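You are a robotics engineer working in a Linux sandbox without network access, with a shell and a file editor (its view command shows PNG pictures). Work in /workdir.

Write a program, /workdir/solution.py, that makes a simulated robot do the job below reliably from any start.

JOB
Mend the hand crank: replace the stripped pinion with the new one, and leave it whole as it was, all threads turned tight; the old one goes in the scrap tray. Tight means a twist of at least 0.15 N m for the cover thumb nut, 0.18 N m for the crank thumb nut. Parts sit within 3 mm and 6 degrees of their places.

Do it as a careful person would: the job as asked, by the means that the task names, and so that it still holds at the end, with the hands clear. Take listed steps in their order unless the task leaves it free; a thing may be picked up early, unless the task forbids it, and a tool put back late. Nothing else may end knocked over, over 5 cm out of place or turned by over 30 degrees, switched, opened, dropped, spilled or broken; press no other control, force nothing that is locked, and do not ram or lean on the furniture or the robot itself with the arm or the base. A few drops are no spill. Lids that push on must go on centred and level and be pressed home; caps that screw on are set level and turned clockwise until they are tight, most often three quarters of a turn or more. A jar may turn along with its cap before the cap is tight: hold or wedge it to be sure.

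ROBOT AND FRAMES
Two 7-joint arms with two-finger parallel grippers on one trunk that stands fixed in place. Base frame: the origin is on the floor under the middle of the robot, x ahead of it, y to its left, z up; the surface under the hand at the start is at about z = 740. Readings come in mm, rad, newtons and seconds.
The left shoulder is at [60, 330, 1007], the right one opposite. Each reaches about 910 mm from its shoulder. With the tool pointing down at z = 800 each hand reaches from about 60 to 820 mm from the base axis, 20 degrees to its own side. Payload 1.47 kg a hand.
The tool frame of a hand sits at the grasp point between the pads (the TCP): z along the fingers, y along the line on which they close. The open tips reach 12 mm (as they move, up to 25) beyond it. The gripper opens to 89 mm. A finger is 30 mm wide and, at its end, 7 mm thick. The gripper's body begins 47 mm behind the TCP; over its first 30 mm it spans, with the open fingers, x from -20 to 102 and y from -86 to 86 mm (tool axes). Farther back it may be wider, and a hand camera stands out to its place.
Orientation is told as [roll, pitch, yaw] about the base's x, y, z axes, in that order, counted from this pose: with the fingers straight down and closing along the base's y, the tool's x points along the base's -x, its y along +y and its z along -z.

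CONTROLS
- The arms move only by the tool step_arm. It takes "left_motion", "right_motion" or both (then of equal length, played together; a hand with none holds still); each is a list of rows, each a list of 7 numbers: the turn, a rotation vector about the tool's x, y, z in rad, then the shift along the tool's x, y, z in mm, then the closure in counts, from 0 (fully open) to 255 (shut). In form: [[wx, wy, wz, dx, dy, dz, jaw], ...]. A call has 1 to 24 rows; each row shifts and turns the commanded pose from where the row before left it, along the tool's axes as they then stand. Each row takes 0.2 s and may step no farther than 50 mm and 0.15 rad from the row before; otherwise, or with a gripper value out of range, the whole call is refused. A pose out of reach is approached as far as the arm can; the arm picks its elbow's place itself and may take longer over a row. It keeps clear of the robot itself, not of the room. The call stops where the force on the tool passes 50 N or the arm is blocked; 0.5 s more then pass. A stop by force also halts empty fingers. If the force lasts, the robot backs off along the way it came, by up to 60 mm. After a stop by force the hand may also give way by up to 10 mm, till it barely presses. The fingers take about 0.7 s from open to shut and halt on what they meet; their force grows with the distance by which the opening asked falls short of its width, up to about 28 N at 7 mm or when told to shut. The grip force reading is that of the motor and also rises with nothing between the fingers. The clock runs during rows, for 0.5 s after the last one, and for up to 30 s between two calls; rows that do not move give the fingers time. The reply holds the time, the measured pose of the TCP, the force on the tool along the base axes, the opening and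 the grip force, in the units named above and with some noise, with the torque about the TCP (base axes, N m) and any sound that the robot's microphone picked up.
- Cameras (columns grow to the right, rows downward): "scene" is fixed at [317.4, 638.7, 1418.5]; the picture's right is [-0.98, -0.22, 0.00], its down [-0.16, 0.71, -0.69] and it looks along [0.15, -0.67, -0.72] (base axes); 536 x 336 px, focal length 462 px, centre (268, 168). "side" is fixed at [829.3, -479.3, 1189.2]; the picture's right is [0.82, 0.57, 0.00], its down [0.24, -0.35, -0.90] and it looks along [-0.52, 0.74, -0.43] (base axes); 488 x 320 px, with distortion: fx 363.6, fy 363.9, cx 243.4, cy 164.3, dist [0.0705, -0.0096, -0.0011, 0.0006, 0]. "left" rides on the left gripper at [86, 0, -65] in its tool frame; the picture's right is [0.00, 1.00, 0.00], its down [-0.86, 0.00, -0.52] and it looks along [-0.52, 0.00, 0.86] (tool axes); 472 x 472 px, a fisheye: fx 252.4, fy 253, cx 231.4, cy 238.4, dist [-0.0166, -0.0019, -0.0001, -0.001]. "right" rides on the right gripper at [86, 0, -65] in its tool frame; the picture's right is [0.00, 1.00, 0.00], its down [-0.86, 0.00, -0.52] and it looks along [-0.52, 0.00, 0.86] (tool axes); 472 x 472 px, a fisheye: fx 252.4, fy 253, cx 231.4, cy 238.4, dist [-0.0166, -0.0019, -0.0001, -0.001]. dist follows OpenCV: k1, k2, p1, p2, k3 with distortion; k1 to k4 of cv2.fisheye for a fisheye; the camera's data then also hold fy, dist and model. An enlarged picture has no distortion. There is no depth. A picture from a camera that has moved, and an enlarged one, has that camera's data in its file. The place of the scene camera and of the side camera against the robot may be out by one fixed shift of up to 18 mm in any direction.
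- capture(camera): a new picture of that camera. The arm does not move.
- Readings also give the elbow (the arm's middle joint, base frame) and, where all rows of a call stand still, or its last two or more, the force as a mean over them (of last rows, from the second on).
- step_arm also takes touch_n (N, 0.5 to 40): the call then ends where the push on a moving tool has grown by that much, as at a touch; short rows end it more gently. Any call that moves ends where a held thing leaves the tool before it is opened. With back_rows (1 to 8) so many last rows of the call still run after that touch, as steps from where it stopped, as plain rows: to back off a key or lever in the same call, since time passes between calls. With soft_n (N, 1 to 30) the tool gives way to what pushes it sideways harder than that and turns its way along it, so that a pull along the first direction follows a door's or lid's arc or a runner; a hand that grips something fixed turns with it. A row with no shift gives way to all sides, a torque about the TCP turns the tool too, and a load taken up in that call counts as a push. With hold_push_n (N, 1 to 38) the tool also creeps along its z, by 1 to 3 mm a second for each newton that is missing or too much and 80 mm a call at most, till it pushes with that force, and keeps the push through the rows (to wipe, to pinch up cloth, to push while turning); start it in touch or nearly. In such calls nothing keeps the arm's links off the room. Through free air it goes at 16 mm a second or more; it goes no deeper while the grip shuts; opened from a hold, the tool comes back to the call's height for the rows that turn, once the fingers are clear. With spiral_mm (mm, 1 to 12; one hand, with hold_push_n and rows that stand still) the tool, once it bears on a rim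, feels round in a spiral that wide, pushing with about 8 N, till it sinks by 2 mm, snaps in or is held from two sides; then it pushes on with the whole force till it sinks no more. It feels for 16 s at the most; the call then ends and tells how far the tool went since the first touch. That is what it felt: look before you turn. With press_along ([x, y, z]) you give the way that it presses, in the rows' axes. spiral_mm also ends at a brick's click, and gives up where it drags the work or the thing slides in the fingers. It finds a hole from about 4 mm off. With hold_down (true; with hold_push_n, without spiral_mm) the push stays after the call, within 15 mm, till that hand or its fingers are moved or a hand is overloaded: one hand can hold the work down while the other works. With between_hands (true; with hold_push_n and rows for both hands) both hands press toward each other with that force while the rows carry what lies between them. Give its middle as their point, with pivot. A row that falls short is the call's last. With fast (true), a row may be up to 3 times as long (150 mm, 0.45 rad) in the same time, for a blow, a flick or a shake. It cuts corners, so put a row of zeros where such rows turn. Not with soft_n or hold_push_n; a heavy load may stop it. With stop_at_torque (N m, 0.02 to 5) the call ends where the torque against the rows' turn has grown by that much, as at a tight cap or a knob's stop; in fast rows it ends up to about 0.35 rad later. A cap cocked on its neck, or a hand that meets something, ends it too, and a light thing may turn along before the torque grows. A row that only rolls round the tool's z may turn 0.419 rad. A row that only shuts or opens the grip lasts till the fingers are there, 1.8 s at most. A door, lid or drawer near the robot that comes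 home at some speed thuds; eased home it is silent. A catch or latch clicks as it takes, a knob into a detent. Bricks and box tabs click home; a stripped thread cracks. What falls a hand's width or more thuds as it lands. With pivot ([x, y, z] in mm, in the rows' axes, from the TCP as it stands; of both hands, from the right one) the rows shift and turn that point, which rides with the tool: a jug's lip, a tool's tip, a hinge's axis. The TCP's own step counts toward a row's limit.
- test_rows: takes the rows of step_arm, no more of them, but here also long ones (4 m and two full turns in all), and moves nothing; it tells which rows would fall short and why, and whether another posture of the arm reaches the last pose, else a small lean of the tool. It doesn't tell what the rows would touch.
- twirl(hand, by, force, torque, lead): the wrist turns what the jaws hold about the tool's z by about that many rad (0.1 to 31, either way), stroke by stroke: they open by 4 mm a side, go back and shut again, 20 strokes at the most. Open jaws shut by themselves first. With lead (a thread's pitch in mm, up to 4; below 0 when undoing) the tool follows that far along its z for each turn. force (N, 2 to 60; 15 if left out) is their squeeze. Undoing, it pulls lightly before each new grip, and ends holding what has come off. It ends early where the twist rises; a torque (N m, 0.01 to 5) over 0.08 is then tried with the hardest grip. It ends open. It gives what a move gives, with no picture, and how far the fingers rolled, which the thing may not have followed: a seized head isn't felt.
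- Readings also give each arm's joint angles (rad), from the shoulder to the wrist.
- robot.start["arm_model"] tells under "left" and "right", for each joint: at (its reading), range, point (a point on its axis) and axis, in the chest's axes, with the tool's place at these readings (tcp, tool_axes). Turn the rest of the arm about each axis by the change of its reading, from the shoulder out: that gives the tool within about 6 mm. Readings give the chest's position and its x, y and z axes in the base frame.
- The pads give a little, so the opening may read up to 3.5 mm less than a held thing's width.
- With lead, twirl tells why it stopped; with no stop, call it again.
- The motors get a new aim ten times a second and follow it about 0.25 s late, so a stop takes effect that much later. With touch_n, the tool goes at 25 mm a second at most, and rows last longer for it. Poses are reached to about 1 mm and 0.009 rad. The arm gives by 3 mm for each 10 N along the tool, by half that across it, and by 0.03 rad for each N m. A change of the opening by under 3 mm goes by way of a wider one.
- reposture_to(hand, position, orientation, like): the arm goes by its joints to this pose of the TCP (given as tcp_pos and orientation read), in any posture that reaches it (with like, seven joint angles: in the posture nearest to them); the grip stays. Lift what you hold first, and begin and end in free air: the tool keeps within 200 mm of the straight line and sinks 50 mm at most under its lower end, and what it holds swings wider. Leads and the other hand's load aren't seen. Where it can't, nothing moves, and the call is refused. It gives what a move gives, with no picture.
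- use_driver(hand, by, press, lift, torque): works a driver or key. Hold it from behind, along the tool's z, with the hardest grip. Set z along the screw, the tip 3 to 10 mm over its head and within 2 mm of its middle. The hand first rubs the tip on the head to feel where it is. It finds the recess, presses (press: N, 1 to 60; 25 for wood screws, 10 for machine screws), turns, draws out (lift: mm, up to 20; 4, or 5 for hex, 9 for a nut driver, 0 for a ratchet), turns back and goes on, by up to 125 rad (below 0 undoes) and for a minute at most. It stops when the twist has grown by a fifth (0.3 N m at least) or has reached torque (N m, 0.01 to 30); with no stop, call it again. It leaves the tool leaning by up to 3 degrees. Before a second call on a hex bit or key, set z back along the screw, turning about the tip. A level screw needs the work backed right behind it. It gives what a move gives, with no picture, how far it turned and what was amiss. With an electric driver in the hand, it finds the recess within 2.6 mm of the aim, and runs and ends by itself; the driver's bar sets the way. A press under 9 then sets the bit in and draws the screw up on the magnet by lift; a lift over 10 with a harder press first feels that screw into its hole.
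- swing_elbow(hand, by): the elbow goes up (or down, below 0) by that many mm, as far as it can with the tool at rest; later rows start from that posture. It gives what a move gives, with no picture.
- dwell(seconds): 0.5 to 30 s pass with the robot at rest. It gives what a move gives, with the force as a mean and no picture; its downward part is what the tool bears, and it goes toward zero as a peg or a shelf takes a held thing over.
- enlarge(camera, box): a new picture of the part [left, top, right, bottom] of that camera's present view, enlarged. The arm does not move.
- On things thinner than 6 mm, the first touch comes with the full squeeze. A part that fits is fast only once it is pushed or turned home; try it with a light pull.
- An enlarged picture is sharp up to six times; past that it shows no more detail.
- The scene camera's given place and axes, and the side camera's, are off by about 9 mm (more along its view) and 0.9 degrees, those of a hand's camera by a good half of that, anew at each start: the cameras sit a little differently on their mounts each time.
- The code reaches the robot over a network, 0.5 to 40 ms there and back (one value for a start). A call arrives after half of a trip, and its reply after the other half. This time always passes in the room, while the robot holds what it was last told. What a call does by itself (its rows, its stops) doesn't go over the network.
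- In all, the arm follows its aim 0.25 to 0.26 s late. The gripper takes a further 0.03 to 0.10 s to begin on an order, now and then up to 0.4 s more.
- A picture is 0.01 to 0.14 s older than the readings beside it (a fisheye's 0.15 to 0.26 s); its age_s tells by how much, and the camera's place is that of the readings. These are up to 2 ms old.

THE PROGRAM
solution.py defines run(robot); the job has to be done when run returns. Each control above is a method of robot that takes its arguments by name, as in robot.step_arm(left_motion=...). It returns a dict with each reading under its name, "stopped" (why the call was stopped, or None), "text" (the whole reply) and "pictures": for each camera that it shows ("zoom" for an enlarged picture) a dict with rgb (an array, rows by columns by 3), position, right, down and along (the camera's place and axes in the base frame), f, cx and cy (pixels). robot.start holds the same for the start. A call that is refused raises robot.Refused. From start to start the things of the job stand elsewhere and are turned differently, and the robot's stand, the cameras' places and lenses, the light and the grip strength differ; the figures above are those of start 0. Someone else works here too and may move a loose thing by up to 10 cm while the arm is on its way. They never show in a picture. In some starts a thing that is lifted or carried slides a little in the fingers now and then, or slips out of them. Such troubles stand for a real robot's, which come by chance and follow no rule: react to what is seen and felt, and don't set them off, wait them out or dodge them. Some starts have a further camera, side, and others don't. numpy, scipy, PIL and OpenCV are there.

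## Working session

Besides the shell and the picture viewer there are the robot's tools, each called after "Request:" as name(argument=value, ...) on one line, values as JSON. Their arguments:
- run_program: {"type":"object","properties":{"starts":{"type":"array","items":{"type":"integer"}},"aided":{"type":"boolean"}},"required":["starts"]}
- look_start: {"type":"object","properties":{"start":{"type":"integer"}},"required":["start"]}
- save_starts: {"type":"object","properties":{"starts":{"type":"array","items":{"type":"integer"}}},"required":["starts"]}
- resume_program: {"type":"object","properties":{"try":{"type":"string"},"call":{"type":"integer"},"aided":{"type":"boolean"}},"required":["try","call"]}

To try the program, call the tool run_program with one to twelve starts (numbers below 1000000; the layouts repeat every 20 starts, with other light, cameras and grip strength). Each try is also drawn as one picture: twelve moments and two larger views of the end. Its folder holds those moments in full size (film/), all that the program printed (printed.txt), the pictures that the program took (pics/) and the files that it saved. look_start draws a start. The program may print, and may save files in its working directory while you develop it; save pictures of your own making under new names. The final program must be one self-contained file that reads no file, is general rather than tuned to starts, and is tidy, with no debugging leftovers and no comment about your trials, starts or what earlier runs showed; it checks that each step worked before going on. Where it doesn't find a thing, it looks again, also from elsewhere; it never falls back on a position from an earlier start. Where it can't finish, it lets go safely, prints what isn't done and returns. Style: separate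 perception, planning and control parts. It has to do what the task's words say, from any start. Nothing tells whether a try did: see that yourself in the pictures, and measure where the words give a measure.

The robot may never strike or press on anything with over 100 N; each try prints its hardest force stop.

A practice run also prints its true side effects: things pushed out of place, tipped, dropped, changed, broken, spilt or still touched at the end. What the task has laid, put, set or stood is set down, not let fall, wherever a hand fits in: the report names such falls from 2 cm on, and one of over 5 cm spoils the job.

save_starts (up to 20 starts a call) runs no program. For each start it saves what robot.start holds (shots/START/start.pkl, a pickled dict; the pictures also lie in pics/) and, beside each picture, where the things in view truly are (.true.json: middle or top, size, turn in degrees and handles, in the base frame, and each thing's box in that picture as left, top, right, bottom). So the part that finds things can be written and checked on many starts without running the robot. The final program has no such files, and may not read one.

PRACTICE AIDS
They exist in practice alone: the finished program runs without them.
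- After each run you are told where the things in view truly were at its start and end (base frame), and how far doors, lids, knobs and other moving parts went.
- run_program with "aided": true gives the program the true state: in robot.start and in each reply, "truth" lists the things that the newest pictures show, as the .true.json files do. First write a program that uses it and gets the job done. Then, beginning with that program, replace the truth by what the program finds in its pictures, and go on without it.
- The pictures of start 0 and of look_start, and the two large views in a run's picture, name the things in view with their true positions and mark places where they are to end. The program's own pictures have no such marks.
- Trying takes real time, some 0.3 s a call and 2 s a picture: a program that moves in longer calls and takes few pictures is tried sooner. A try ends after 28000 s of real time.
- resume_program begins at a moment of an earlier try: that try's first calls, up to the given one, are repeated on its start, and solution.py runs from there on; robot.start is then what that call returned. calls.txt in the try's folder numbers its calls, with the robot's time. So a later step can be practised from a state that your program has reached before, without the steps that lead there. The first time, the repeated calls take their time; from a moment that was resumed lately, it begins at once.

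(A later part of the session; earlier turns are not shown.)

```bash
cd /workdir && cat src/p3*
```

```text
# ================================================================ perception

def camera_pose(picture):
    axes = np.column_stack([picture["right"], picture["down"], picture["along"]])
    return frame(picture["position"], Rotation.from_matrix(axes).as_matrix())


def project(lens, camera, points):
    """The pixels at which a camera with this lens and pose shows some points."""
    local = apply(np.linalg.inv(camera), points)
    if lens.get("model") == "fisheye":
        radius = np.hypot(local[..., 0], local[..., 1]) + 1e-9
        angle = np.minimum(np.arctan2(radius, local[..., 2]), 1.4)
        scale = angle * np.polyval([*lens["dist"][::-1], 1], angle ** 2) / radius
    else:
        scale = 1 / np.maximum(local[..., 2], 1)
    return local[..., :2] * scale[..., None] * [lens["f"], lens.get("fy", lens["f"])] + [lens["cx"], lens["cy"]]


class View:
    """A picture and the pose of its camera; mount is the error of that camera's given place."""

    def __init__(self, picture, mount, hand, opening):
        self.picture, self.mount, self.hand, self.opening = picture, mount, hand, opening
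        self.given = camera_pose(picture)
        self.tone = np.log(np.asarray(picture["rgb"], np.float32) + 20)
        self.open = np.ones(self.tone.shape[:2], np.uint8)

    @property
    def camera(self):
        return self.given @ self.mount

    def project(self, points):
        return project(self.picture, self.camera, points)

    def block(self, points):
        """Leave out the part of the picture that a thing with these corners fills."""
        cv2.fillConvexPoly(self.open, cv2.convexHull(self.project(points).astype(np.int32)), 0)

    def shows(self, points, margin=3):
        """Which points lie in the picture and are not behind the hand or its load."""
        pixels = self.project(points)
        size = np.array(self.open.shape[::-1])
        shown = np.all((pixels > margin) & (pixels < size - margin), axis=-1)
        if self.picture.get("model") == "fisheye":
            shown &= np.linalg.norm(pixels - size / 2, axis=-1) < 0.53 * size[0]
        cells = np.clip(pixels, 0, size - 1).astype(int)
        return shown & (self.open[cells[..., 1], cells[..., 0]] > 0) & ~self._behind_fingers(points)

    def _behind_fingers(self, points):
        to_hand = np.linalg.inv(self.hand)
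        eye, local = apply(to_hand, self.camera[:3, 3]), apply(to_hand, points)
        hidden = np.zeros(local.shape[:-1], bool)
        for x in (16, 0, -16):
            share = (eye[0] - x) / np.maximum(eye[0] - local[..., 0], 1e-6)
            crossing = eye + share[..., None] * (local - eye)
            aside = np.abs(crossing[..., 1]) - self.opening / 2
            above = crossing[..., 2] + tip_reach(self.opening) + 2
            finger = (aside > -0.5) & (aside < 11 + 0.6 * above) & (above > 0)
            hidden |= (share < 1) & (finger | (above > 65))
        return hidden

    def sample(self, pixels, blur=0.0):
        tone = cv2.GaussianBlur(self.tone, (0, 0), blur) if blur else self.tone
        return cv2.remap(tone, (pixels - 0.5).astype(np.float32), None, cv2.INTER_LINEAR,
                         borderMode=cv2.BORDER_REPLICATE)

    def pixel_size(self, point):
        """How many mm a pixel spans at that point."""
        return np.linalg.norm(point - self.camera[:3, 3]) / self.picture["f"]

    def plan(self, grid):
        """The picture spread on a level grid of points, and which of them it shows."""
        middle = grid[len(grid) // 2, grid.shape[1] // 2]
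        blur = 0.4 * abs(grid[0, 1, 0] - grid[0, 0, 0]) / self.pixel_size(middle)
        return self.sample(self.project(grid), max(blur, 0.5)), self.shows(grid)


def level_grid(middle, half, cell):
    steps = np.arange(-half, half + 1) * cell
    x, y = np.meshgrid(middle[0] + steps, middle[1] + steps)
    return np.stack([x, y, np.full_like(x, middle[2])], axis=-1)


def edge_field(view, grid):
    """Edge directions on a level grid as complex numbers of twice their angle, of size up to 1."""
    tone, shown = view.plan(grid)
    across, along = (cv2.Sobel(tone, cv2.CV_32F, *order) / 8 for order in ((1, 0), (0, 1)))
    slope = across + 1j * along
    field = (slope ** 2).sum(axis=-1) / ((np.abs(slope) ** 2).sum(axis=-1) + 0.06 ** 2) * shown
    return cv2.GaussianBlur(field.real, (0, 0), 0.7) + 1j * cv2.GaussianBlur(field.imag, (0, 0), 0.7)


def search(view, edges, guess, reach, yaws=(0.0,), cell=1.0):
    """The level pose within reach of the guess, turned by one of the yaws, whose edges fit best."""
    span = int(np.ceil(reach / cell))
    half = span + int(np.hypot(*edges.points[:, :2].T).max() / cell) + 2
    origin = guess[:3, 3]
    levels = np.round(edges.points[:, 2] / cell)
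    fields = {level: edge_field(view, level_grid(origin + [0, 0, level * cell], half, cell))
              for level in np.unique(levels)}
    best_score, best = -np.inf, guess
    for turn in yaws:
        pose = upright(origin, yaw_of(guess) + turn)
        facing = edges.facing(pose, view.camera[:3, 3])
        cells = np.round((apply(pose, edges.points) - origin)[:, :2] / cell).astype(int) + half - span
        tangents = edges.tangents @ pose[:3, :3].T
        expected = -(tangents[:, 0] - 1j * tangents[:, 1]) ** 2 * edges.weights
        score = np.zeros((2 * span + 1, 2 * span + 1))
        for i in np.flatnonzero(facing):
            column, row = cells[i]
            score += (fields[levels[i]][row:row + 2 * span + 1, column:column + 2 * span + 1] * expected[i]).real
        score /= edges.weights[facing].sum()
        row, column = np.unravel_index(score.argmax(), score.shape)
        if score[row, column] > best_score:
            best_score = score[row, column]
            best = upright(origin + [(column - span) * cell, (row - span) * cell, 0], yaw_of(pose))
    return best, best_score


@dataclass
class Matches:
    """Points of a model with the picture's edges that were found across them."""
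    points: np.ndarray
    pixels: np.ndarray
    normals: np.ndarray
    weights: np.ndarray
    pixel_size: float
    sought: float

    def misses(self, view, pose):
        offsets = view.project(apply(pose, self.points)) - self.pixels
        return (offsets * self.normals).sum(axis=1) * self.pixel_size

    def share(self, view, pose):
        """The share of the visible model edges that lie on an edge of the picture."""
        close = np.abs(self.misses(view, pose)) < max(0.3, self.pixel_size)
        return float(self.weights[close].sum() / self.sought)


def match_edges(view, edges, pose, reach):
    """For each visible model point the strongest edge, or gold line, within reach across it."""
    points = apply(pose, edges.points)
    used = edges.facing(pose, view.camera[:3, 3]) & view.shows(points)
    if used.sum() < 12:
        return None
    size = view.pixel_size(points[used].mean(axis=0))
    pixels = view.project(points[used])
    along = view.project(points[used] + 0.2 * edges.tangents[used] @ pose[:3, :3].T) - pixels
    along /= np.linalg.norm(along, axis=1, keepdims=True) + 1e-9
    normals = along[:, ::-1] * [1, -1]
    width = int(np.clip(round(0.9 / size / 0.5), 3, 30))
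    count = int(np.ceil(max(reach / size, 1.5) / 0.5))
    steps = np.arange(-count - width, count + width + 1) * 0.5
    line = pixels[:, None] + steps[:, None] * normals[:, None]
    blur = max(0.7, 0.06 / size)
    profile = sum(view.sample(line + k * blur * along[:, None], blur) for k in (-1.5, 0, 1.5)) / 3
    inner = slice(width, -width)
    step = np.linalg.norm(np.roll(profile, -2, 1) - np.roll(profile, 2, 1), axis=-1)[:, inner] * blur
    gold = profile[..., 0] - 0.5 * profile[..., 2]
    gold = cv2.blur(gold, (width // 2 * 2 + 1, 1))
    ridge = (gold - np.maximum(np.roll(gold, width, 1), np.roll(gold, -width, 1)))[:, inner]
    strength = np.where(edges.lines[used, None], 2 * ridge, step)
    peaks = np.zeros_like(strength, bool)
    peaks[:, 1:-1] = (strength[:, 1:-1] >= strength[:, :-2]) & (strength[:, 1:-1] > strength[:, 2:])
    nearness = np.exp(-0.5 * (steps[inner] / steps[inner][-1]) ** 2)
    merit = np.where(peaks & (strength > 0.05), strength / (strength + 0.3) * nearness, 0)
    rows = np.flatnonzero(merit.max(axis=1) > 0)
    if len(rows) < 10:
        return None
    index = merit[rows].argmax(axis=1)
    before, peak, after = (strength[rows, index + k] for k in (-1, 0, 1))
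    offset = steps[inner][index] + 0.25 * (after - before) / (2 * peak - before - after)
    return Matches(edges.points[used][rows], pixels[rows] + offset[:, None] * normals[rows], normals[rows],
                   edges.weights[used][rows], size, edges.weights[used].sum())


X, Y, Z, ROLL, PITCH, YAW = range(6)


def refine(view, edges, pose, free, about=None, reaches=(1.6, 0.8, 0.5)):
    """Fit a pose to the picture's edges by the free motions, along the axes of about if given.

    Gives the pose and the share of the model's edges that the picture confirms.
    """
    free, share = list(free), 0.0
    unit = np.array([1, 1, 1, 0.02, 0.02, 0.02])[free]
    for reach in reaches:
        matches = match_edges(view, edges, pose, reach)
        if matches is None:
            return pose, 0.0
        pivot = frame(pose[:3, 3], np.eye(3) if about is None else about[:3, :3])

        def moved(values):
            motion = np.zeros(6)
            motion[free] = values * unit
            return pivot @ twist(motion) @ np.linalg.inv(pivot) @ pose

        def misses(values):
            return np.r_[matches.misses(view, moved(values)) * np.sqrt(matches.weights), 0.03 * values]

        pose = moved(least_squares(misses, np.zeros(len(free)), loss="cauchy", f_scale=reach / 4).x)
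        share = matches.share(view, pose)
    return pose, share


def calibrate(views, poses, edges):
    """The camera's mounting error and the pose of a thing that was fitted in each of the views."""
    mount = np.eye(4)
    pose = upright(np.mean([p[:3, 3] for p in poses], axis=0), yaw_of(poses[0]))
    unit = np.array([1, 1, 1, 0.005, 0.005, 0.005, 1, 1, 1, 0.02])
    for reach in (0.8, 0.8, 0.5):
        found = [(view, match_edges(view, edges, p, reach)) for view, p in zip(views, poses)]
        found = [(view, matches) for view, matches in found if matches]

        def moved(values):
            values = values * unit
            return mount @ twist(values[:6]), upright(pose[:3, 3] + values[6:9], yaw_of(pose) + values[9])

        def misses(values):
            trial_mount, trial_pose = moved(values)
            for view in views:
                view.mount = trial_mount
            return np.concatenate([m.misses(view, trial_pose) for view, m in found] + [0.02 * values])

        start = least_squares(misses, np.zeros(10)).x
        values = least_squares(misses, start, loss="cauchy", f_scale=0.2).x
        misses(values)
        mount, pose = moved(values)
        poses = [pose] * len(views)
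    return mount, pose, float(np.mean([m.share(view, pose) for view, m in found]))


@dataclass
class Blob:
    """A patch that is not the mat's colour."""
    pose: np.ndarray
    size: np.ndarray
    area: float
    red: float
    points: np.ndarray


class Chart:
    """What some views show on a level square: the mat, told by its colour, and the things on it."""
    CELL = 2.0

    def __init__(self, views, middle, reach, colour=None):
        self.grid = level_grid(middle, int(reach / self.CELL), self.CELL)
        tones, shown = map(np.array, zip(*(view.plan(self.grid) for view in views)))
        hues = tones[..., ::2] - tones[..., 1:2]
        if colour is None:
            green = shown & (hues.max(axis=-1) < -0.05)
            if green.sum() < 5000:
                raise Failure("no mat is in sight")
            colour = np.median(hues[green], axis=0)
        hues = hues - colour
        self.colour = colour
        self.seen = shown.any(axis=0)
        self.bare = (shown & (np.linalg.norm(hues, axis=-1) < 0.13)).any(axis=0)
        self.red = (shown & (hues[..., 0] > 0.5) & (hues[..., 1] > 0.05)).any(axis=0) & ~self.bare

    def mat(self):
        """The lowest and the highest x and y of the mat."""
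        bare = cv2.morphologyEx(self.bare.astype(np.uint8), cv2.MORPH_OPEN, np.ones((5, 5), np.uint8))
        labels, stats = cv2.connectedComponentsWithStats(bare)[1:3]
        points = self.grid[labels == 1 + stats[1:, cv2.CC_STAT_AREA].argmax()][:, :2]
        return np.percentile(points, 0.5, axis=0) - 2, np.percentile(points, 99.5, axis=0) + 2

    def blobs(self, mask):
        """The patches of a mask, largest first."""
        mask = cv2.morphologyEx(mask.astype(np.uint8), cv2.MORPH_OPEN, np.ones((3, 3), np.uint8))
        count, labels = cv2.connectedComponents(mask)
        found = []
        for patch in (labels == label for label in range(1, count)):
            points = self.grid[patch]
            middle, size, angle = cv2.minAreaRect(points[:, :2].astype(np.float32))
            pose = upright([*middle, points[0, 2]], np.radians(angle + 90 * (size[1] > size[0])))
            found.append(Blob(pose, np.sort(size)[::-1] + self.CELL, patch.sum() * self.CELL ** 2,
                              self.red[patch].mean(), points))
        return sorted(found, key=lambda blob: -blob.area)

    def things(self, low, high):
        """The patches between two corners that are neither mat nor red."""
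        inside = np.all((self.grid[..., :2] > low) & (self.grid[..., :2] < high), axis=-1)
        red = cv2.dilate(self.red.astype(np.uint8), np.ones((3, 3), np.uint8)) > 0
        return self.blobs(inside & self.seen & ~self.bare & ~red)

    def trays(self, low, high):
        """The red patches of the tray's size near the mat."""
        red = cv2.morphologyEx(self.red.astype(np.uint8), cv2.MORPH_CLOSE, np.ones((7, 7), np.uint8))
        return [blob for blob in self.blobs(red) if np.all(np.abs(blob.size - TRAY_SIZE[:2]) < 22)
                and np.all((blob.pose[:2, 3] > low - 40) & (blob.pose[:2, 3] < high + 40))]
```

```bash
cd /workdir && cat src/p4* src/p5*
```

```text
# ================================================================ planning

SHOULDERS = {"left": np.array([60.0, 330.0, 1007.0]), "right": np.array([60.0, -330.0, 1007.0])}
CAMERA = np.array([86.0, 0.0, 64.0])
WRIST_RANGE = 2.6


def azimuth(side, position):
    return np.arctan2(*(position[:2] - SHOULDERS[side][:2])[::-1])


def within_reach(side, pose):
    """Whether the arm can hold the hand at this pose, with room for the wrist to turn."""
    position = pose[:3, 3]
    wrist = apply(pose, [0, 0, 240]) - SHOULDERS[side]
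    return (200 < distance(position, SHOULDERS[side]) and np.linalg.norm(wrist) < 708
            and abs(wrap(yaw_of(pose) - azimuth(side, position))) <= WRIST_RANGE + 0.15)


def raised(pose, by):
    return frame([0, 0, by]) @ pose


def looking_at(point, yaw, pitch=0.0, height=170.0, ahead=0.0):
    """The hand's pose (x toward its camera, z up the arm) that has the camera over a point."""
    axes = Rotation.from_euler("yz", [pitch, yaw]).as_matrix()
    return frame(point + [0, 0, height] + ahead * heading(yaw) - axes @ CAMERA, axes)


def hand_boxes(opening):
    """Boxes round the hand, in its frame: x from, x to, y from, y to, and the z of the underside."""
    tip, half = -tip_reach(opening), opening / 2
    boxes = [[-20, 20, -half - 42, half + 42, tip + 48], [-20, 102, -35, 35, 47], [-55, 55, -86, 86, 65]]
    for inner, outer, z in ((half, half + 8, tip), (half, half + 16, tip + 16)):
        boxes += [[-15, 15, inner, outer, z], [-15, 15, -outer, -inner, z]]
    return np.array(boxes, float)


def load_box(shape, hold):
    points = apply(hold, np.vstack([shape.bulk, shape.bulk * [1, 1, 0]]))
    low, high = points.min(axis=0), points.max(axis=0)
    return np.array([[low[0], high[0], low[1], high[1], low[2]]])


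def gaps(pose, boxes, obstacles):
    """For each box and obstacle point, their distance seen from above and the hand's z at which they meet."""
    x, y = ((obstacles - pose[:3, 3]) @ upright([0, 0, 0], yaw_of(pose))[:3, :3]).T[:2]
    x0, x1, y0, y1, underside = boxes.T[..., None]
    across = np.hypot(np.maximum(np.maximum(x0 - x, x - x1), 0), np.maximum(np.maximum(y0 - y, y - y1), 0))
    return across, obstacles[:, 2] - underside


def clearance(pose, boxes, obstacles):
    """How far sideways the boxes are from whatever reaches up to them."""
    across, meeting = gaps(pose, boxes, obstacles)
    return across[meeting + 2 > pose[2, 3]].min(initial=200.0)


def safe_height(poses, boxes, obstacles):
    """The least z at which the hand passes over everything at all these poses."""
    meetings = (meeting[across < 12] for across, meeting in (gaps(pose, boxes, obstacles) for pose in poses))
    return max(meeting.max(initial=0.0) for meeting in meetings) + 14


def sweep(start, goal, turn, count):
    """Poses along the straight way between two poses, which turns by so much about the vertical."""
    lean = Rotation.from_matrix(upright([0, 0, 0], -turn)[:3, :3] @ goal[:3, :3] @ start[:3, :3].T).as_rotvec()
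    return [upright(start[:3, 3] + share * (goal[:3, 3] - start[:3, 3]), share * turn)
            @ twist(np.r_[0, 0, 0, share * lean]) @ frame([0, 0, 0], start[:3, :3])
            for share in np.linspace(0, 1, count + 1)]


class Bench:
    """What is known of the mat and the things on it, and where the hand has room."""

    def __init__(self):
        self.floor = 751.0
        self.low = self.high = self.colour = self.body = self.tray = None
        self.clutter = np.empty((0, 3))
        self.crank_nut = Part("crank thumb nut", CRANK_NUT, upright([0, 0, 76]))
        self.crank_arm = Part("crank arm", CRANK_ARM, upright([0, 0, 60]))
        self.cover_nuts = [Part("cover thumb nut", COVER_NUT, raised(stud, 47)) for stud in STUDS]
        self.cover = Part("gear cover", COVER, upright([0, 0, 24]))
        self.old_pinion = Part("stripped pinion", PINION, upright([48, 0, 26]))
        self.new_pinion = Part("new pinion", PINION, upright([48, 0, 26]))
        self.parts = [self.crank_nut, self.crank_arm, *self.cover_nuts, self.cover, self.old_pinion, self.new_pinion]

    def pose_of(self, part):
        return self.body @ part.seat if part.seated else part.loose

    def crank_edges(self):
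        """The edges of the body and of the cover and nuts that are on it."""
        edges = BODY_EDGES
        for part in (self.cover, self.crank_nut, *self.cover_nuts):
            if part.seated:
                edges = edges + part.shape.edges.moved(part.seat)
        if self.crank_arm.seated:
            edges = edges.where(lambda x, y, z: (x > 0) | (abs(y) > 20) | (z > 70))
        return edges

    def things(self, without=None):
        """The bulk of everything on the mat but one part."""
        points = [self.clutter, apply(self.body, BODY_BULK)]
        points += [apply(self.pose_of(part), part.shape.bulk) for part in self.parts
                   if not part.held and part is not without]
        if self.tray is not None:
            length, width, height = TRAY_SIZE
            points.append(apply(self.tray, bulk((box(-length, length, -width, width) / 2, height))))
        return np.vstack(points)

    def obstacles(self, without=None):
        """The things on the mat, and whatever may lean beyond its far edge or stand at its ends."""
        y, height = np.meshgrid(np.arange(self.low[1], self.high[1], 20.0), np.arange(0.0, 260.0, 12.0))
        leaflet = np.column_stack([(self.high[0] + 14 + 0.45 * height).ravel(), y.ravel(), height.ravel()])
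        ends = [[x, y, 105] for x in np.arange(self.low[0], self.high[0] + 60, 10.0)
                for y in (self.low[1] - 5, self.high[1] + 5)]
        around = np.vstack([leaflet, ends]) + [0, 0, self.floor]
        return around if self.body is None else np.vstack([around, self.things(without)])

    def grasp(self, side, part, opening, yaw):
        """The hand's pose for holding a part that has room for the fingers and needs little turning."""
        shape, pose = part.shape, self.pose_of(part)
        turns = [0.0] if part.seated and shape.period else np.arange(0, 6.28, shape.period or np.pi / 12)
        options = [pose @ upright([0, 0, 0], turn) @ shape.grip for turn in turns]
        boxes, obstacles = hand_boxes(opening), self.obstacles(without=part)
        return max(options, key=lambda option: 100 * within_reach(side, raised(option, 40))
                   + min(clearance(option, boxes, obstacles), 25) - 3 * abs(wrap(yaw_of(option) - yaw)))

    def parking(self, side, shape, hold, start):
        """The nearest pose on the bare mat for a held part, well clear of everything else."""
        places = [[x, y, self.floor] for x in np.arange(self.low[0] + 45, self.high[0] - 45, 20.0)
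                  for y in np.arange(self.low[1] + 60, self.high[1] - 60, 20.0)]
        options = [(distance(place, start[:3, 3]) + 60 * abs(turn), upright(place, yaw_of(start @ hold) + turn))
                   for place in places for turn in np.arange(-4, 5) * np.pi / 4]
        options.sort(key=lambda option: option[0])
        things, obstacles = cKDTree(self.things()[:, :2]), self.obstacles()
        boxes = hand_boxes(shape.width + 16)
        for gap in (45, 30, 15):
            for _, pose in options:
                points, hand = apply(pose, shape.bulk)[:, :2], pose @ np.linalg.inv(hold)
                if (np.all((points > self.low + 20) & (points < self.high - 20))
                        and distance(hand[:3, 3], SHOULDERS[side]) < 620 and within_reach(side, hand)
                        and things.query(points)[0].min() > gap and clearance(hand, boxes, obstacles) > gap / 2):
                    return pose
        raise Failure("the mat has no free place")

    def free_turn(self, side, part):
        """The longest span of yaws through which the hand can turn on a nut."""
        position = apply(self.body @ part.seat, part.shape.grip[:3, 3])
        yaws = azimuth(side, position) + np.linspace(-WRIST_RANGE, WRIST_RANGE, 27)
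        boxes, obstacles = hand_boxes(part.shape.width + 8), self.obstacles(without=part)
        room = np.array([clearance(upright(position, yaw), boxes, obstacles) for yaw in yaws])
        free = np.flatnonzero(room >= min(6.0, np.median(room)))
        span = max(np.split(free, np.flatnonzero(np.diff(free) > 1) + 1), key=len)
        return yaws[span[0]], yaws[span[-1]]

# ================================================================ control

class Lost(Failure):
    """A part has left the fingers."""


class Hand:
    """An arm and its gripper. The hand's frame has x toward the camera and z up the arm."""
    TO_TOOL = np.array([1, -1, -1, 1, -1, -1])

    def __init__(self, robot, side):
        self.robot, self.side = robot, side
        self.sense = 1 if side == "left" else -1
        self.reply = robot.start
        self.jaw = 0.0
        self.load_width = None
        self.still = True
        self.sync()

    def read(self, name):
        return self.reply[f"{self.side}_{name}"]

    @property
    def pose(self):
        axes = Rotation.from_euler("xyz", self.read("orientation")).as_matrix()
        return frame(self.read("tcp_pos"), axes * [-1, -1, 1])

    @property
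    def opening(self):
        return self.read("grip_width")

    def sync(self):
        """Take the measured pose for the commanded one."""
        self.aim, self.doubt = self.pose, np.ones(2)

    def call(self, name, **arguments):
        self.reply = getattr(self.robot, name)(**arguments)
        self.still = name == "dwell"
        if self.load_width and self.opening < self.load_width - 8:
            self.load_width = None
            self.sync()
            raise Lost("a part slipped out of the fingers")
        return self.reply["stopped"]

    def settle(self):
        if not self.still:
            self.call("dwell", seconds=0.5)

    def play(self, poses, **options):
        """Follow some poses from the first, which is the commanded one. Gives why it stopped, if it did."""
        steps = [np.linalg.inv(a) @ b for a, b in zip(poses, poses[1:])]
        motions = [np.r_[Rotation.from_matrix(step[:3, :3]).as_rotvec(), step[:3, 3]] for step in steps]
        rows = [[*(motion * self.TO_TOOL).round(7).tolist(), self.jaw] for motion in motions]
        self.aim = poses[-1]
        for first in range(0, len(rows), 24):
            if self.call("step_arm", **{f"{self.side}_motion": rows[first:first + 24]}, **options):
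                return self.reply["stopped"]
        return None

    def turn_to(self, goal):
        """The turn about the vertical to a pose that keeps the wrist within its range."""
        swing = wrap(azimuth(self.side, goal[:3, 3]) - azimuth(self.side, self.aim[:3, 3]))
        wrist = self.sense * self.read("joint angles")[6]
        return wrap(wrist + yaw_of(goal) - yaw_of(self.aim) - swing) - wrist + swing

    def way_to(self, goal, step):
        turn = self.turn_to(goal)
        angle = abs(turn) + np.arccos(np.clip(goal[:3, 2] @ self.aim[:3, 2], -1, 1))
        length = np.linalg.norm(goal[:3, 3] - self.aim[:3, 3])
        return sweep(self.aim, goal, turn, int(max(length / step, angle / 0.14)) + 1)

    def move(self, goal):
        """Go straight to a pose through free air. Tells whether it got there."""
        length = np.linalg.norm(goal[:3, 3] - self.aim[:3, 3])
        if self.play(self.way_to(goal, 40.0)):
            self.sync()
            return False
        return self._track(length, 1.5)

    def feel(self, goal, force=4.0, step=4.0):
        """Go slowly to a pose, but only as far as a touch. Tells whether it got there."""
        length = np.linalg.norm(goal[:3, 3] - self.aim[:3, 3])
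        if not self.play(self.way_to(goal, step), touch_n=force):
            return self._track(length, 0.15)
        if distance(self.pose[:3, 3], goal[:3, 3]) < 2:
            self.aim = raised(goal, self.pose[2, 3] - goal[2, 3])
        else:
            self.sync()
        return False

    def _track(self, length, noise):
        """Improve the estimate of the commanded pose by a reading, which scatters round it."""
        shift = self.pose[:3, 3] - self.aim[:3, 3]
        lean = Rotation.from_matrix(self.pose[:3, :3] @ self.aim[:3, :3].T).as_rotvec()
        if np.linalg.norm(shift) > 8 or np.linalg.norm(lean) > 0.04:
            self.sync()
            return False
        self.doubt += [0.02 + (0.003 * length) ** 2, 0.03]
        gain = self.doubt / (self.doubt + [noise, 1.0])
        self.doubt *= 1 - gain
        self.aim = frame(self.aim[:3, 3] + gain[0] * shift,
                         Rotation.from_rotvec(gain[1] * lean).as_matrix() @ self.aim[:3, :3])
        return True

    def set_opening(self, opening):
        self.load_width = None
        if closure(opening) != self.jaw:
            self.jaw = closure(opening)
            self.play([self.aim, self.aim])

    def grip(self, width):
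        """Shut the fingers. Tells whether they hold something of that width."""
        self.set_opening(0)
        if abs(self.opening - width) < 3:
            self.load_width = self.opening
        return self.load_width is not None

    def roll(self, angle, lead=0.0, **options):
        """Turn anticlockwise about the hand's axis, following a thread of that lead."""
        count = int(abs(angle) / 0.415) + 1
        step = upright([0, 0, lead * angle / count / (2 * np.pi)], angle / count)
        poses = [self.aim @ np.linalg.matrix_power(step, k) for k in range(count + 1)]
        stopped = self.play(poses, fast=bool(lead), **options)
        if stopped:
            self.sync()
        return stopped

    def twirl(self, **arguments):
        self.load_width = None
        stopped = self.call("twirl", hand=self.side, **arguments)
        self.jaw = closure(self.opening)
        self.sync()
        return stopped or ""

    def reposture(self, goal):
        """Go to a pose in the posture with the elbow over the line from the shoulder to the hand."""
        bearing = float(azimuth(self.side, goal[:3, 3]))
        wrist = float(wrap(yaw_of(goal) - bearing))
        angles = Rotation.from_matrix(goal[:3, :3] * [-1, -1, 1]).as_euler("xyz")
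        try:
            self.call("reposture_to", hand=self.side, position=goal[:3, 3].tolist(), orientation=angles.tolist(),
                      like=[-self.sense * bearing, 0.3, 0.0, 1.7, 0.0, 1.3, self.sense * wrist])
        except self.robot.Refused:
            return False
        self.sync()
        return True


class Eye:
    """The camera on a hand."""

    def __init__(self, robot, hand):
        self.robot, self.hand = robot, hand
        self.lens = robot.start["pictures"][hand.side]
        self.place = np.linalg.inv(hand.pose) @ camera_pose(self.lens)
        self.mount = np.eye(4)

    def wide(self):
        self.hand.settle()
        return self._view(self.robot.capture(camera=self.hand.side)["pictures"][self.hand.side])

    def close(self, points):
        """An enlarged view of some points."""
        self.hand.settle()
        pixels = project(self.lens, self.hand.pose @ self.place @ self.mount, points)
        size = np.array(np.shape(self.lens["rgb"])[1::-1])
        low, high = np.clip([pixels.min(axis=0), pixels.max(axis=0)], 0, size)
        half = np.clip((high - low).max() / 2, 40, size.min() / 2)
        middle = np.clip((low + high) / 2, half, size - half)
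        corners = np.r_[middle - half, middle + half].round().astype(int).tolist()
        return self._view(self.robot.enlarge(camera=self.hand.side, box=corners)["pictures"]["zoom"])

    def _view(self, picture):
        return View(picture, self.mount, self.hand.pose, self.hand.opening)
```

```bash
cd /workdir && cat src/p6*; cat hooks.py build.sh lg.sh
```

```text
def cube(middle, half, height):
    """The corners of a box that stands on a point."""
    return middle + np.array([[x, y, z] for x in (-half, half) for y in (-half, half) for z in (0, height)])


def extent(shape, pose, margin):
    """Points round a part, a margin away from it."""
    points = np.vstack([shape.bulk, shape.bulk * [1, 1, 0]])
    return np.vstack([apply(pose, points) + margin * heading(angle) for angle in np.arange(4) * np.pi / 2])


class Worker:
    """An arm at the bench: it finds parts, takes them and puts them where they belong."""

    def __init__(self, robot, side, bench):
        self.side, self.bench = side, bench
        self.hand = Hand(robot, side)
        self.eye = Eye(robot, self.hand)
        self.part = self.hold = None

    # ------------------------------------------------------------ getting about

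    @property
    def yaw(self):
        return yaw_of(self.hand.aim)

    def travel(self, goal):
        """Go over everything to a pose, or to as little above it as is safe."""
        hand, obstacles = self.hand, self.bench.obstacles()
        boxes = hand_boxes(hand.opening)
        if self.part:
            boxes = np.vstack([boxes, load_box(self.part.shape, self.hold)])
        goal = raised(goal, max(safe_height([goal], boxes, obstacles) - goal[2, 3], 0))
        height = safe_height(hand.way_to(goal, 12.0), boxes, obstacles)
        stations = [raised(pose, height - pose[2, 3]) for pose in (hand.aim, goal) if pose[2, 3] < height - 2]
        for station in stations + [goal]:
            if not (hand.move(station) or hand.move(station)):
                raise Failure("the arm can't get to where it is needed")

    def viewpoint(self, point, yaw, height):
        """A pose in reach, turned as little as may be from that yaw, with the camera over a point."""
        options = [looking_at(point, yaw + turn, height=height, ahead=-back)
                   for back in (0, 50) for turn in (0, 0.4, -0.4, 0.8, -0.8, 1.4, -1.4, 2.2, -2.2, np.pi)]
        for option in options:
            if within_reach(self.side, raised(option, 30)):
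                return option
        raise Failure("the arm can't get to where it is needed")

    def retreat(self, by=30.0):
        self.hand.move(raised(self.hand.aim, by))

    # ------------------------------------------------------------ looking

    def see(self, points=None):
        """A view, enlarged on some points if given, without what the hand's load hides."""
        view = self.eye.wide() if points is None else self.eye.close(points)
        if self.part:
            view.block(extent(self.part.shape, view.hand @ self.hold, 3))
        return view

    def survey(self):
        """Two views from high up that take in the whole mat."""
        bench, views = self.bench, []
        middle = (bench.low + bench.high) / 2
        for aside in sorted((-170, 170), key=lambda y: abs(middle[1] + y - self.hand.aim[1, 3])):
            self.travel(self.viewpoint(at_height(middle + [50, aside], bench.floor), 0.0, 320))
            views.append(self.see())
        return views

    def chart(self, views):
        bench = self.bench
        return Chart(views, at_height((bench.low + bench.high) / 2, bench.floor + 6), 480, bench.colour)

    def find_crank(self, views):
        """Where the crank roughly stands, by its edges within the large patches on the mat."""
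        bench = self.bench
        for blob in self.chart(views).things(bench.low + 6, bench.high - 6)[:3]:
            if blob.area < 6000:
                break
            middle = at_height(blob.points.mean(axis=0), bench.floor)
            self.travel(self.viewpoint(middle, 0.0, 280))
            view = self.see(cube(middle, 115, 60))
            edges = bench.crank_edges()
            pose, score = search(view, edges, upright(middle), 60, np.radians(np.arange(0, 360, 4)), cell=2.0)
            if score > 0.3:
                bench.body = pose
                return
        raise Failure("the crank is not to be seen")

    def calibrate(self):
        """Find the camera's mounting error and the mat's height from views all round the crank."""
        bench, views, poses = self.bench, [], []
        edges, middle = bench.crank_edges(), apply(bench.body, [18, 0, 50])
        bearing = azimuth(self.side, middle)
        for turn, pitch, ahead in ((1.5, 0, 0), (0.7, 0.3, 70), (0, -0.45, 0), (-0.7, 0, 60), (-1.5, 0, 0)):
            self.travel(looking_at(middle, bearing + turn, pitch, 175 - 55 * pitch, ahead))
            view = self.see(cube(middle - [0, 0, 25], 62, 45))
            pose = max((search(view, edges, raised(bench.body, dz), 18, np.radians([-4, -2, 0, 2, 4]))
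                        for dz in (-8, 0, 8)), key=lambda found: found[1])[0]
            pose = refine(view, edges, pose, (X, Y, Z, YAW), reaches=(2.0, 1.2))[0]
            pose, share = refine(view, edges, pose, range(6))
            if share > 0.45:
                views.append(view)
                poses.append(pose)
        if len(views) < 4:
            raise Failure("the crank is not to be made out")
        mount, pose, share = calibrate(views, poses, edges)
        if share < 0.5:
            raise Failure("the views of the crank don't agree")
        self.eye.mount, bench.body, bench.floor = mount, pose, pose[2, 3]

    def measure_crank(self, yaw):
        """Look down on the crank to learn exactly where it stands."""
        bench = self.bench
        for _ in range(3):
            edges, middle = bench.crank_edges(), apply(bench.body, [22, 0, 16])
            self.travel(self.viewpoint(middle, yaw, 190))
            view = self.see(cube(middle, 62, 45))
            guess = search(view, edges, bench.body, 14, np.radians(np.arange(-9, 10, 1.5)))[0]
            pose, share = max((refine(view, edges, start, (X, Y, YAW)) for start in (bench.body, guess)),
                              key=lambda found: found[1])
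            if share > 0.4:
                bench.body = pose
                return
            self.find_crank(self.survey())
        raise Failure("the crank is not to be made out")

    def spot(self, shape, guess, reach, turn):
        """The pose of a part that lies near a guess, if it is seen there."""
        view = self.see(extent(shape, guess, reach + 3))
        turn, step = min(turn, shape.period / 2), 1.2 / shape.radius / (3 if shape is PINION else 1)
        yaws = np.arange(-(turn // step), turn // step + 1) * step
        pose = search(view, shape.edges, guess, reach, yaws, cell=0.5 if shape.radius < 20 else 1.0)[0]
        pose, share = refine(view, shape.edges, pose, (X, Y, YAW) if shape.period else (X, Y))
        return pose if share > 0.3 else None

    def strays(self, part):
        """Places on the mat where something lies that is none of the other things, nearest first."""
        bench = self.bench
        blobs = self.chart(self.survey()).things(bench.low + 6, bench.high - 6)
        others = cKDTree(bench.things(without=part)[:, :2])
        blobs = [blob for blob in blobs if blob.area > 120
                 and np.mean(others.query(blob.points[:, :2])[0] > 14) > 0.4]
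        blobs.sort(key=lambda blob: distance(blob.pose[:3, 3], part.loose[:3, 3]))
        return [upright(at_height(blob.points.mean(axis=0), bench.floor)) for blob in blobs]

    def find(self, part):
        """Look at a loose part from above; search the mat for it if it is not where it was."""
        def guesses():
            yield part.loose, 10, 0.2
            for _ in range(2):
                for place in self.strays(part)[:4]:
                    yield place, 8 + 0.4 * part.shape.radius, np.pi

        for guess, reach, turn in guesses():
            yaw = yaw_of(self.bench.grasp(self.side, part, part.shape.width + 12, self.yaw))
            self.travel(self.viewpoint(guess[:3, 3], yaw, 140 + part.shape.radius))
            pose = self.spot(part.shape, guess, reach, turn)
            if pose is not None:
                part.loose = pose
                return
        raise Failure(f"the {part.name} is not to be found")

    def check_hold(self):
        """See how the part now sits in the fingers."""
        shape = self.part.shape
        view = self.eye.close(extent(shape, self.hand.pose @ self.hold, 5))
        free = (X, Y, Z, PITCH, YAW) if shape.period else (X, Y, Z, PITCH)
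        pose, share = refine(view, shape.edges, view.hand @ self.hold, free, view.hand, (2.5, 1.2, 0.6, 0.4))
        hold = np.linalg.inv(view.hand) @ pose
        return hold, share

    # ------------------------------------------------------------ taking

    def reach_for(self, part, yaw):
        """Bring the open fingers round a part, and see that it is between them."""
        bench, hand, opening = self.bench, self.hand, part.shape.width + 11
        for _ in range(5):
            if part.seated:
                self.measure_crank(yaw)
            else:
                self.find(part)
            grasp = bench.grasp(self.side, part, opening, yaw)
            hand.set_opening(opening)
            self.travel(grasp)
            if hand.feel(raised(grasp, 8), step=8.0) and hand.feel(grasp):
                pose = self.spot(part.shape, bench.pose_of(part), 3, 0.06)
                if pose is not None or DEV:
                    return bench.pose_of(part)
            self.retreat()
        raise Failure(f"the fingers don't get round the {part.name}")

    def take(self, part):
        """Take up a part that is loose or lies free on its seat."""
        hand, shape = self.hand, part.shape
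        for _ in range(4):
            pose = self.reach_for(part, yaw_of(self.bench.body) if part.seated else self.yaw)
            if hand.grip(shape.width):
                seen = self.spot(shape, pose, 3, 0.15)
                self.lift(part, pose if seen is None or DEV else seen)
                return
            hand.set_opening(shape.width + 11)
            self.retreat()
        raise Failure(f"the {part.name} can't be gripped")

    def lift(self, part, pose):
        rise = part.shape.entry + 3 if part.seated else 10
        self.part, self.hold, part.held = part, np.linalg.inv(self.hand.pose) @ pose, True
        if not self.hand.feel(raised(self.hand.aim, rise), force=15, step=8.0):
            raise Failure(f"the {part.name} is stuck")

    def spin(self, shape, total, span, turned=0.0):
        """Turn a nut anticlockwise by so much, in long strokes; the hand starts so far into its span."""
        hand, sense, left = self.hand, np.sign(total), abs(total)
        while left > 0.5:
            if not hand.grip(shape.width):
                raise Failure("the fingers miss the nut")
            stroke = min(span - turned, left)
            guard = {"stop_at_torque": 0.15} if sense < 0 else {}
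            stopped = hand.roll(sense * stroke, shape.lead, **guard)
            hand.set_opening(shape.width + 7)
            if stopped:
                return
            left -= stroke
            resume = 0.0 if left > 0.5 else span / 2
            hand.roll(sense * (resume - turned - stroke))
            turned = resume

    def unscrew(self, part):
        """Turn a nut off its thread and take it."""
        hand, shape = self.hand, part.shape
        low, high = self.bench.free_turn(self.side, part)
        self.reach_for(part, low)
        self.spin(shape, shape.thread - 3, high - low, wrap(self.yaw - low))
        for _ in range(4):
            if "come off" in hand.twirl(by=-31, lead=-shape.lead, force=25) and hand.grip(shape.width):
                hand.settle()
                self.lift(part, hand.pose @ np.linalg.inv(shape.grip))
                return
        raise Failure(f"the {part.name} doesn't come off")

    # ------------------------------------------------------------ putting

    def let_go(self, loose):
        """Open the fingers and go up; the part stays at that pose, or on its seat."""
        self.hand.set_opening(self.part.shape.width + 9)
        self.part.loose, self.part.held = loose, False
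        self.part = self.hold = None
        self.retreat()

    def set_down(self, pose):
        """Stand the held part at a pose. Tells whether it met its footing there."""
        goal = pose @ np.linalg.inv(self.hold)
        self.travel(goal)
        self.check_hold()
        if self.hand.feel(raised(goal, 8), step=8.0) and not self.hand.feel(raised(goal, -5), 3.0, 1.5):
            self.let_go(pose)
            return True
        self.retreat()
        return False

    def park(self):
        """Put the held part down on the mat."""
        for _ in range(3):
            if self.set_down(self.bench.parking(self.side, self.part.shape, self.hold, self.hand.aim)):
                return
        raise Failure(f"the {self.part.name} can't be put down")

    def find_tray(self):
        bench = self.bench
        middle = at_height(bench.tray[:3, 3], bench.floor + TRAY_SIZE[2])
        self.travel(self.viewpoint(middle, azimuth(self.side, middle), 190))
        trays = Chart([self.see()], middle, 200, bench.colour).trays(bench.low, bench.high)
        trays = trays or self.chart(self.survey()).trays(bench.low, bench.high)
        if not trays:
            raise Failure("the scrap tray is not to be found")
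        bench.tray = raised(trays[0].pose, bench.floor - trays[0].pose[2, 3])

    def scrap(self):
        """Put the held part in the scrap tray."""
        bench = self.bench
        for _ in range(4):
            self.find_tray()
            options = [bench.tray @ upright([x, 0, TRAY_FLOOR], turn)
                       for x in (0, 18, -18) for turn in (np.pi / 2, -np.pi / 2)]
            pose = max(options, key=lambda option: within_reach(self.side, raised(option, 70)))
            if self.set_down(pose):
                return
        raise Failure("the part can't be put in the tray")

    def slide_on(self, yaw, depth):
        """Slide the held part so far on to its axle or pin, with the hand at that yaw if the part is round."""
        bench, hand, part = self.bench, self.hand, self.part
        for _ in range(4):
            self.measure_crank(yaw)
            seat = bench.body @ part.seat
            if not part.shape.period:
                seat = upright(seat[:3, 3], yaw + yaw_of(self.hold))
            mouth = raised(seat @ np.linalg.inv(self.hold), part.shape.entry)
            self.travel(mouth)
            self.check_hold()
            if all(hand.feel(raised(mouth, rise), step=step) for rise, step in ((8, 8.0), (4, 2.0), (2, 2.0))):
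                hand.feel(raised(mouth, -depth - 3), 5.0, 1.0)
                if mouth[2, 3] - hand.pose[2, 3] > depth - 1.5:
                    return
            hand.feel(raised(mouth, 10), force=15)
        raise Failure(f"the {part.name} doesn't go on")

    def fit(self, part):
        """Take a loose part and put it on its seat."""
        self.take(part)
        self.slide_on(yaw_of(self.bench.body), part.shape.entry)
        self.let_go(None)

    def screw_on(self, part):
        """Take a loose nut, set it on its thread and turn it tight."""
        hand, shape = self.hand, part.shape
        self.take(part)
        low, high = self.bench.free_turn(self.side, part)
        self.slide_on(high, 3.3)
        part.loose, part.held = None, False
        self.part = self.hold = None
        self.spin(shape, 2 - shape.thread, high - low)
        for _ in range(3):
            if "" != hand.twirl(by=31, lead=shape.lead, force=25, torque=shape.torque):
                break
        self.retreat()


class Job:
    """The steps of the repair, in their order."""

    def __init__(self, robot):
        self.bench = bench = Bench()
        self.left, self.right = Worker(robot, "left", bench), Worker(robot, "right", bench)

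    def steps(self):
        bench, left = self.bench, self.left
        return [("finding the things", self.look_round),
                *((f"taking off the {part.name}", partial(self.take_off, part))
                  for part in (bench.crank_nut, bench.crank_arm, *bench.cover_nuts, bench.cover)),
                ("scrapping the stripped pinion", self.scrap),
                *((f"putting on the {part.name}", partial(left.screw_on if part.shape.lead else left.fit, part))
                  for part in (bench.new_pinion, bench.cover, *bench.cover_nuts, bench.crank_arm, bench.crank_nut)),
                ("checking the crank", self.inspect)]

    def look_round(self):
        bench, left, hand = self.bench, self.left, self.right.hand
        rest = at_height(SHOULDERS["right"] + 330 * heading(-0.7), max(hand.pose[2, 3], 1060))
        hand.move(upright(rest, yaw_of(hand.pose) - 0.7 - azimuth("right", hand.pose[:3, 3])))
        bench.low, bench.high = np.array([350.0, -260.0]), np.array([670.0, 540.0])
        left.hand.reposture(upright([470, 310, 1010]))
        views = []
        for _ in range(2):
            views += left.survey()
            chart = left.chart(views)
            bench.colour, (bench.low, bench.high) = chart.colour, chart.mat()
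        left.find_crank(views)
        left.calibrate()
        for view in views:
            view.mount = left.eye.mount
        chart = left.chart(views)
        bench.low, bench.high = chart.mat()
        trays = Chart(views[-2:], raised(bench.body, TRAY_SIZE[2])[:3, 3], 560, bench.colour).trays(bench.low, bench.high)
        crank = cKDTree(apply(bench.body, BODY_BULK)[:, :2])
        small = [blob for blob in chart.things(bench.low + 6, bench.high - 6)
                 if blob.area < 1500 and crank.query(blob.pose[:2, 3])[0] > 15]
        if not trays or not small:
            raise Failure("the scrap tray or the new pinion is not to be seen")
        bench.tray = raised(trays[0].pose, bench.floor - trays[0].pose[2, 3])
        small.sort(key=lambda blob: abs(blob.size - 25).sum())
        bench.new_pinion.loose = upright(at_height(small[0].pose[:3, 3], bench.floor))
        bench.clutter = np.vstack([bench.clutter] + [blob.points[::3] + [0, 0, 16] for blob in small[1:]])

    def take_off(self, part):
        (self.left.unscrew if part.shape.lead else self.left.take)(part)
        self.left.park()

    def scrap(self):
        self.left.take(self.bench.old_pinion)
        self.left.scrap()

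    def inspect(self):
        self.left.measure_crank(yaw_of(self.bench.body))


def run(robot):
    job = Job(robot)
    steps = job.steps()
    for done, (name, step) in enumerate(steps):
        try:
            step()
        except Failure as failure:
            print(f"Stopped: {failure}. Not done: {'; '.join(name for name, _ in steps[done:])}.")
            return

# ---- development hooks
import pickle as _pk, time as _tm, os as _os, json as _js, traceback as _tb, sys as _sys
DEV=True
CFG=_js.load(open('/workdir/cfg.json'))
np.set_printoptions(precision=2,suppress=True,linewidth=200)
_S=dict(calls=0,t=0,depth=0,views=0,truth={},stack=[])
def log(*a):
    with open('log.txt','a') as f:f.write('%6.1f #%d '%(_S['t'],_S['calls'])+' '*_S['depth']+' '.join(str(x) for x in a)+'\n')
def P(p):
    if p is None:return 'None'
    e=np.degrees(Rotation.from_matrix(p[:3,:3]).as_euler('xyz'))
    return '(%.1f %.1f %.1f | %.1f %.1f %.1f)'%(*p[:3,3],*e)
def _fmt(x):
    if isinstance(x,np.ndarray) and x.shape==(4,4):return P(x)
    if isinstance(x,Part):return x.name
    if isinstance(x,Shape):return [k for k,v in globals().items() if v is x][0]
    if isinstance(x,(float,np.floating)):return '%.2f'%x
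    if isinstance(x,(tuple,list)):return '['+' '.join(_fmt(y) for y in x[:5])+']'
    if isinstance(x,View):return 'v%d'%x.id
    if isinstance(x,(Edges,Worker,Job,Hand,Bench,Chart)):return ''
    if isinstance(x,np.ndarray) and x.size>6:return ''
    return str(x)[:100]
class _Proxy:
    def __init__(s,r):s._r=r;s.start=r.start;s.Refused=r.Refused
    def __getattr__(s,name):
        f=getattr(s._r,name)
        def g(**k):
            _S['calls']+=1;r=f(**k);_S['t']=r.get('time_s',_S['t'])
            for t in r.get('truth') or []:_S['truth'][t['name']]=t
            _S['last_truth']=r.get('truth') or _S.get('last_truth')
            if name not in('capture','enlarge','dwell','test_rows'):
                h=k.get('hand') or ('left' if 'left_motion' in k else 'right');m=k.get(h+'_motion')
                o={a:b for a,b in k.items() if 'motion' not in a and a not in('hand','like','position','orientation')}
                snd=[l for l in r['text'].split('\n') if (':' not in l[:24] or l.startswith(('sound','heard','micro'))) and 'joints allow' not in l]
                log('.',h[0],name if not m else 'rows%d'%len(m),o or '',r[h+'_tcp_pos'],r[h+'_orientation'],'F',r[h+'_ft_force'],'Tz',r[h+'_wrist_torque'][2],'w',r[h+'_grip_width'],'j',np.round(np.array(r[h+'_joint angles'])[[0,1,2,6]],2),('STOP '+r['stopped']) if r['stopped'] else '',' '.join(snd)[:300] if not r['stopped'] or name=='twirl' else '')
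            return r
        return g
def _trace(owner,name,before=True):
    f=owner[name] if isinstance(owner,dict) else getattr(owner,name)
    def g(*a,**k):
        args=' '.join(x for x in map(_fmt,a) if x)
        if before:log('>',name,args)
        _S['depth']+=1;_S['stack'].append(name+(':'+a[1].name if len(a)>1 and isinstance(a[1],Part) else ''))
        try:r=f(*a,**k)
        except Failure as e:log('!!',name,type(e).__name__,e);raise
        finally:_S['depth']-=1;_S['stack'].pop()
        if r is not None:log('<',name,'' if before else args[:50],'=',_fmt(r))
        return r
    if isinstance(owner,dict):owner[name]=g
    else:setattr(owner,name,g)
for _n,_f in list(vars(Worker).items()):
    if callable(_f) and not _n.startswith('_') and _n not in('see','chart','viewpoint','retreat','travel'):_trace(Worker,_n)
for _n in('refine','search','calibrate'):_trace(globals(),_n,False)
for _n in('parking','free_turn','grasp'):_trace(Bench,_n,False)
_view0=Eye._view
def _view(s,pic):
    v=_view0(s,pic);_S['views']+=1;v.id=_S['views'];w=[x for x in(_S['job'].left,_S['job'].right) if x.eye is s][0];b=w.bench
    d=dict(pic);d['rgb']=cv2.imencode('.jpg',np.asarray(pic['rgb']),[1,97,cv2.IMWRITE_JPEG_SAMPLING_FACTOR,cv2.IMWRITE_JPEG_SAMPLING_FACTOR_444])[1]
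    with open('views.pkl','ab') as f:_pk.dump(dict(id=v.id,picture=d,mount=s.mount,hand=v.hand,opening=v.opening,stack=list(_S['stack']),step=_S.get('step'),body=b.body,floor=b.floor,hold=w.hold,part=w.part and w.part.name,loose=[p.loose for p in b.parts],truth=_S.get('last_truth'),colour=b.colour,low=b.low,high=b.high),f)
    return v
Eye._view=_view
def _state(job):
    b=job.bench
    return dict(bench={k:v for k,v in vars(b).items() if not isinstance(v,(Part,list))},parts=[{k:v for k,v in vars(p).items() if k!='shape'} for p in b.parts],
        workers=[({k:v for k,v in vars(w.hand).items() if k not in('robot','reply')},{k:v for k,v in w.hand.reply.items() if k!='pictures'},{k:v for k,v in vars(w.eye).items() if k not in('robot','hand')}) for w in(job.left,job.right)],calls=_S['calls'],views=_S['views'])
_steps0=Job.steps
def _steps(job):
    _S['job']=job;out=[]
    for i,(n,f) in enumerate(_steps0(job)):
        def g(i=i,n=n,f=f):
            _S['step']=i;log('=====',i,n,'cpu %.0f'%_tm.process_time());_pk.dump(_state(job),open('ck%d.pkl'%i,'wb'));f()
        out.append((n,g))
    return out[_S.get('first',0):CFG.get('last',99)]
Job.steps=_steps
_init0=Job.__init__
def _init(job,robot):
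    ck=None
    if 'left' not in robot.start.get('pictures',{}) or robot.start.get('time_s',1)>0:
        for d,i in CFG.get('resume',[]):
            c=_pk.load(open('/workdir/runs/%s/ck%d.pkl'%(d,i),'rb'))
            if _os.getcwd().endswith('_'+d.split('_')[1]):ck=c;_S['first']=i
        robot.start=dict(ck['workers'][0][1],pictures={'left':ck['workers'][0][2]['lens'],'right':ck['workers'][1][2]['lens']})
    _init0(job,robot)
    if ck:
        vars(job.bench).update(ck['bench']);_S['calls']=ck['calls'];_S['views']=ck['views']
        for p,d in zip(job.bench.parts,ck['parts']):vars(p).update(d)
        for w,(h,r,e) in zip((job.left,job.right),ck['workers']):vars(w.hand).update(h);w.hand.reply=r;vars(w.eye).update(e)
Job.__init__=_init
_run0=run
def run(robot):
    try:_run0(_Proxy(robot))
    except Exception:log('CRASH',_tb.format_exc());print(_tb.format_exc()[-600:])
    log('END cpu %.0f'%_tm.process_time())
#!/bin/bash
cd /workdir; cat src/p*.py > solution.py; [ "$1" = final ] || cat hooks.py >> solution.py; python3 -c "import solution" && wc -l solution.py
#!/bin/bash
# lg.sh run step [width]
sed -n "/===== $2 /,/===== $(($2+1)) /p" runs/$1/log.txt | sed 's/  */ /g; s/the force on the tool changed by as much.*/touch/; s/stopped in //; s/(left hand)//' | cut -c1-${3:-190}
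```

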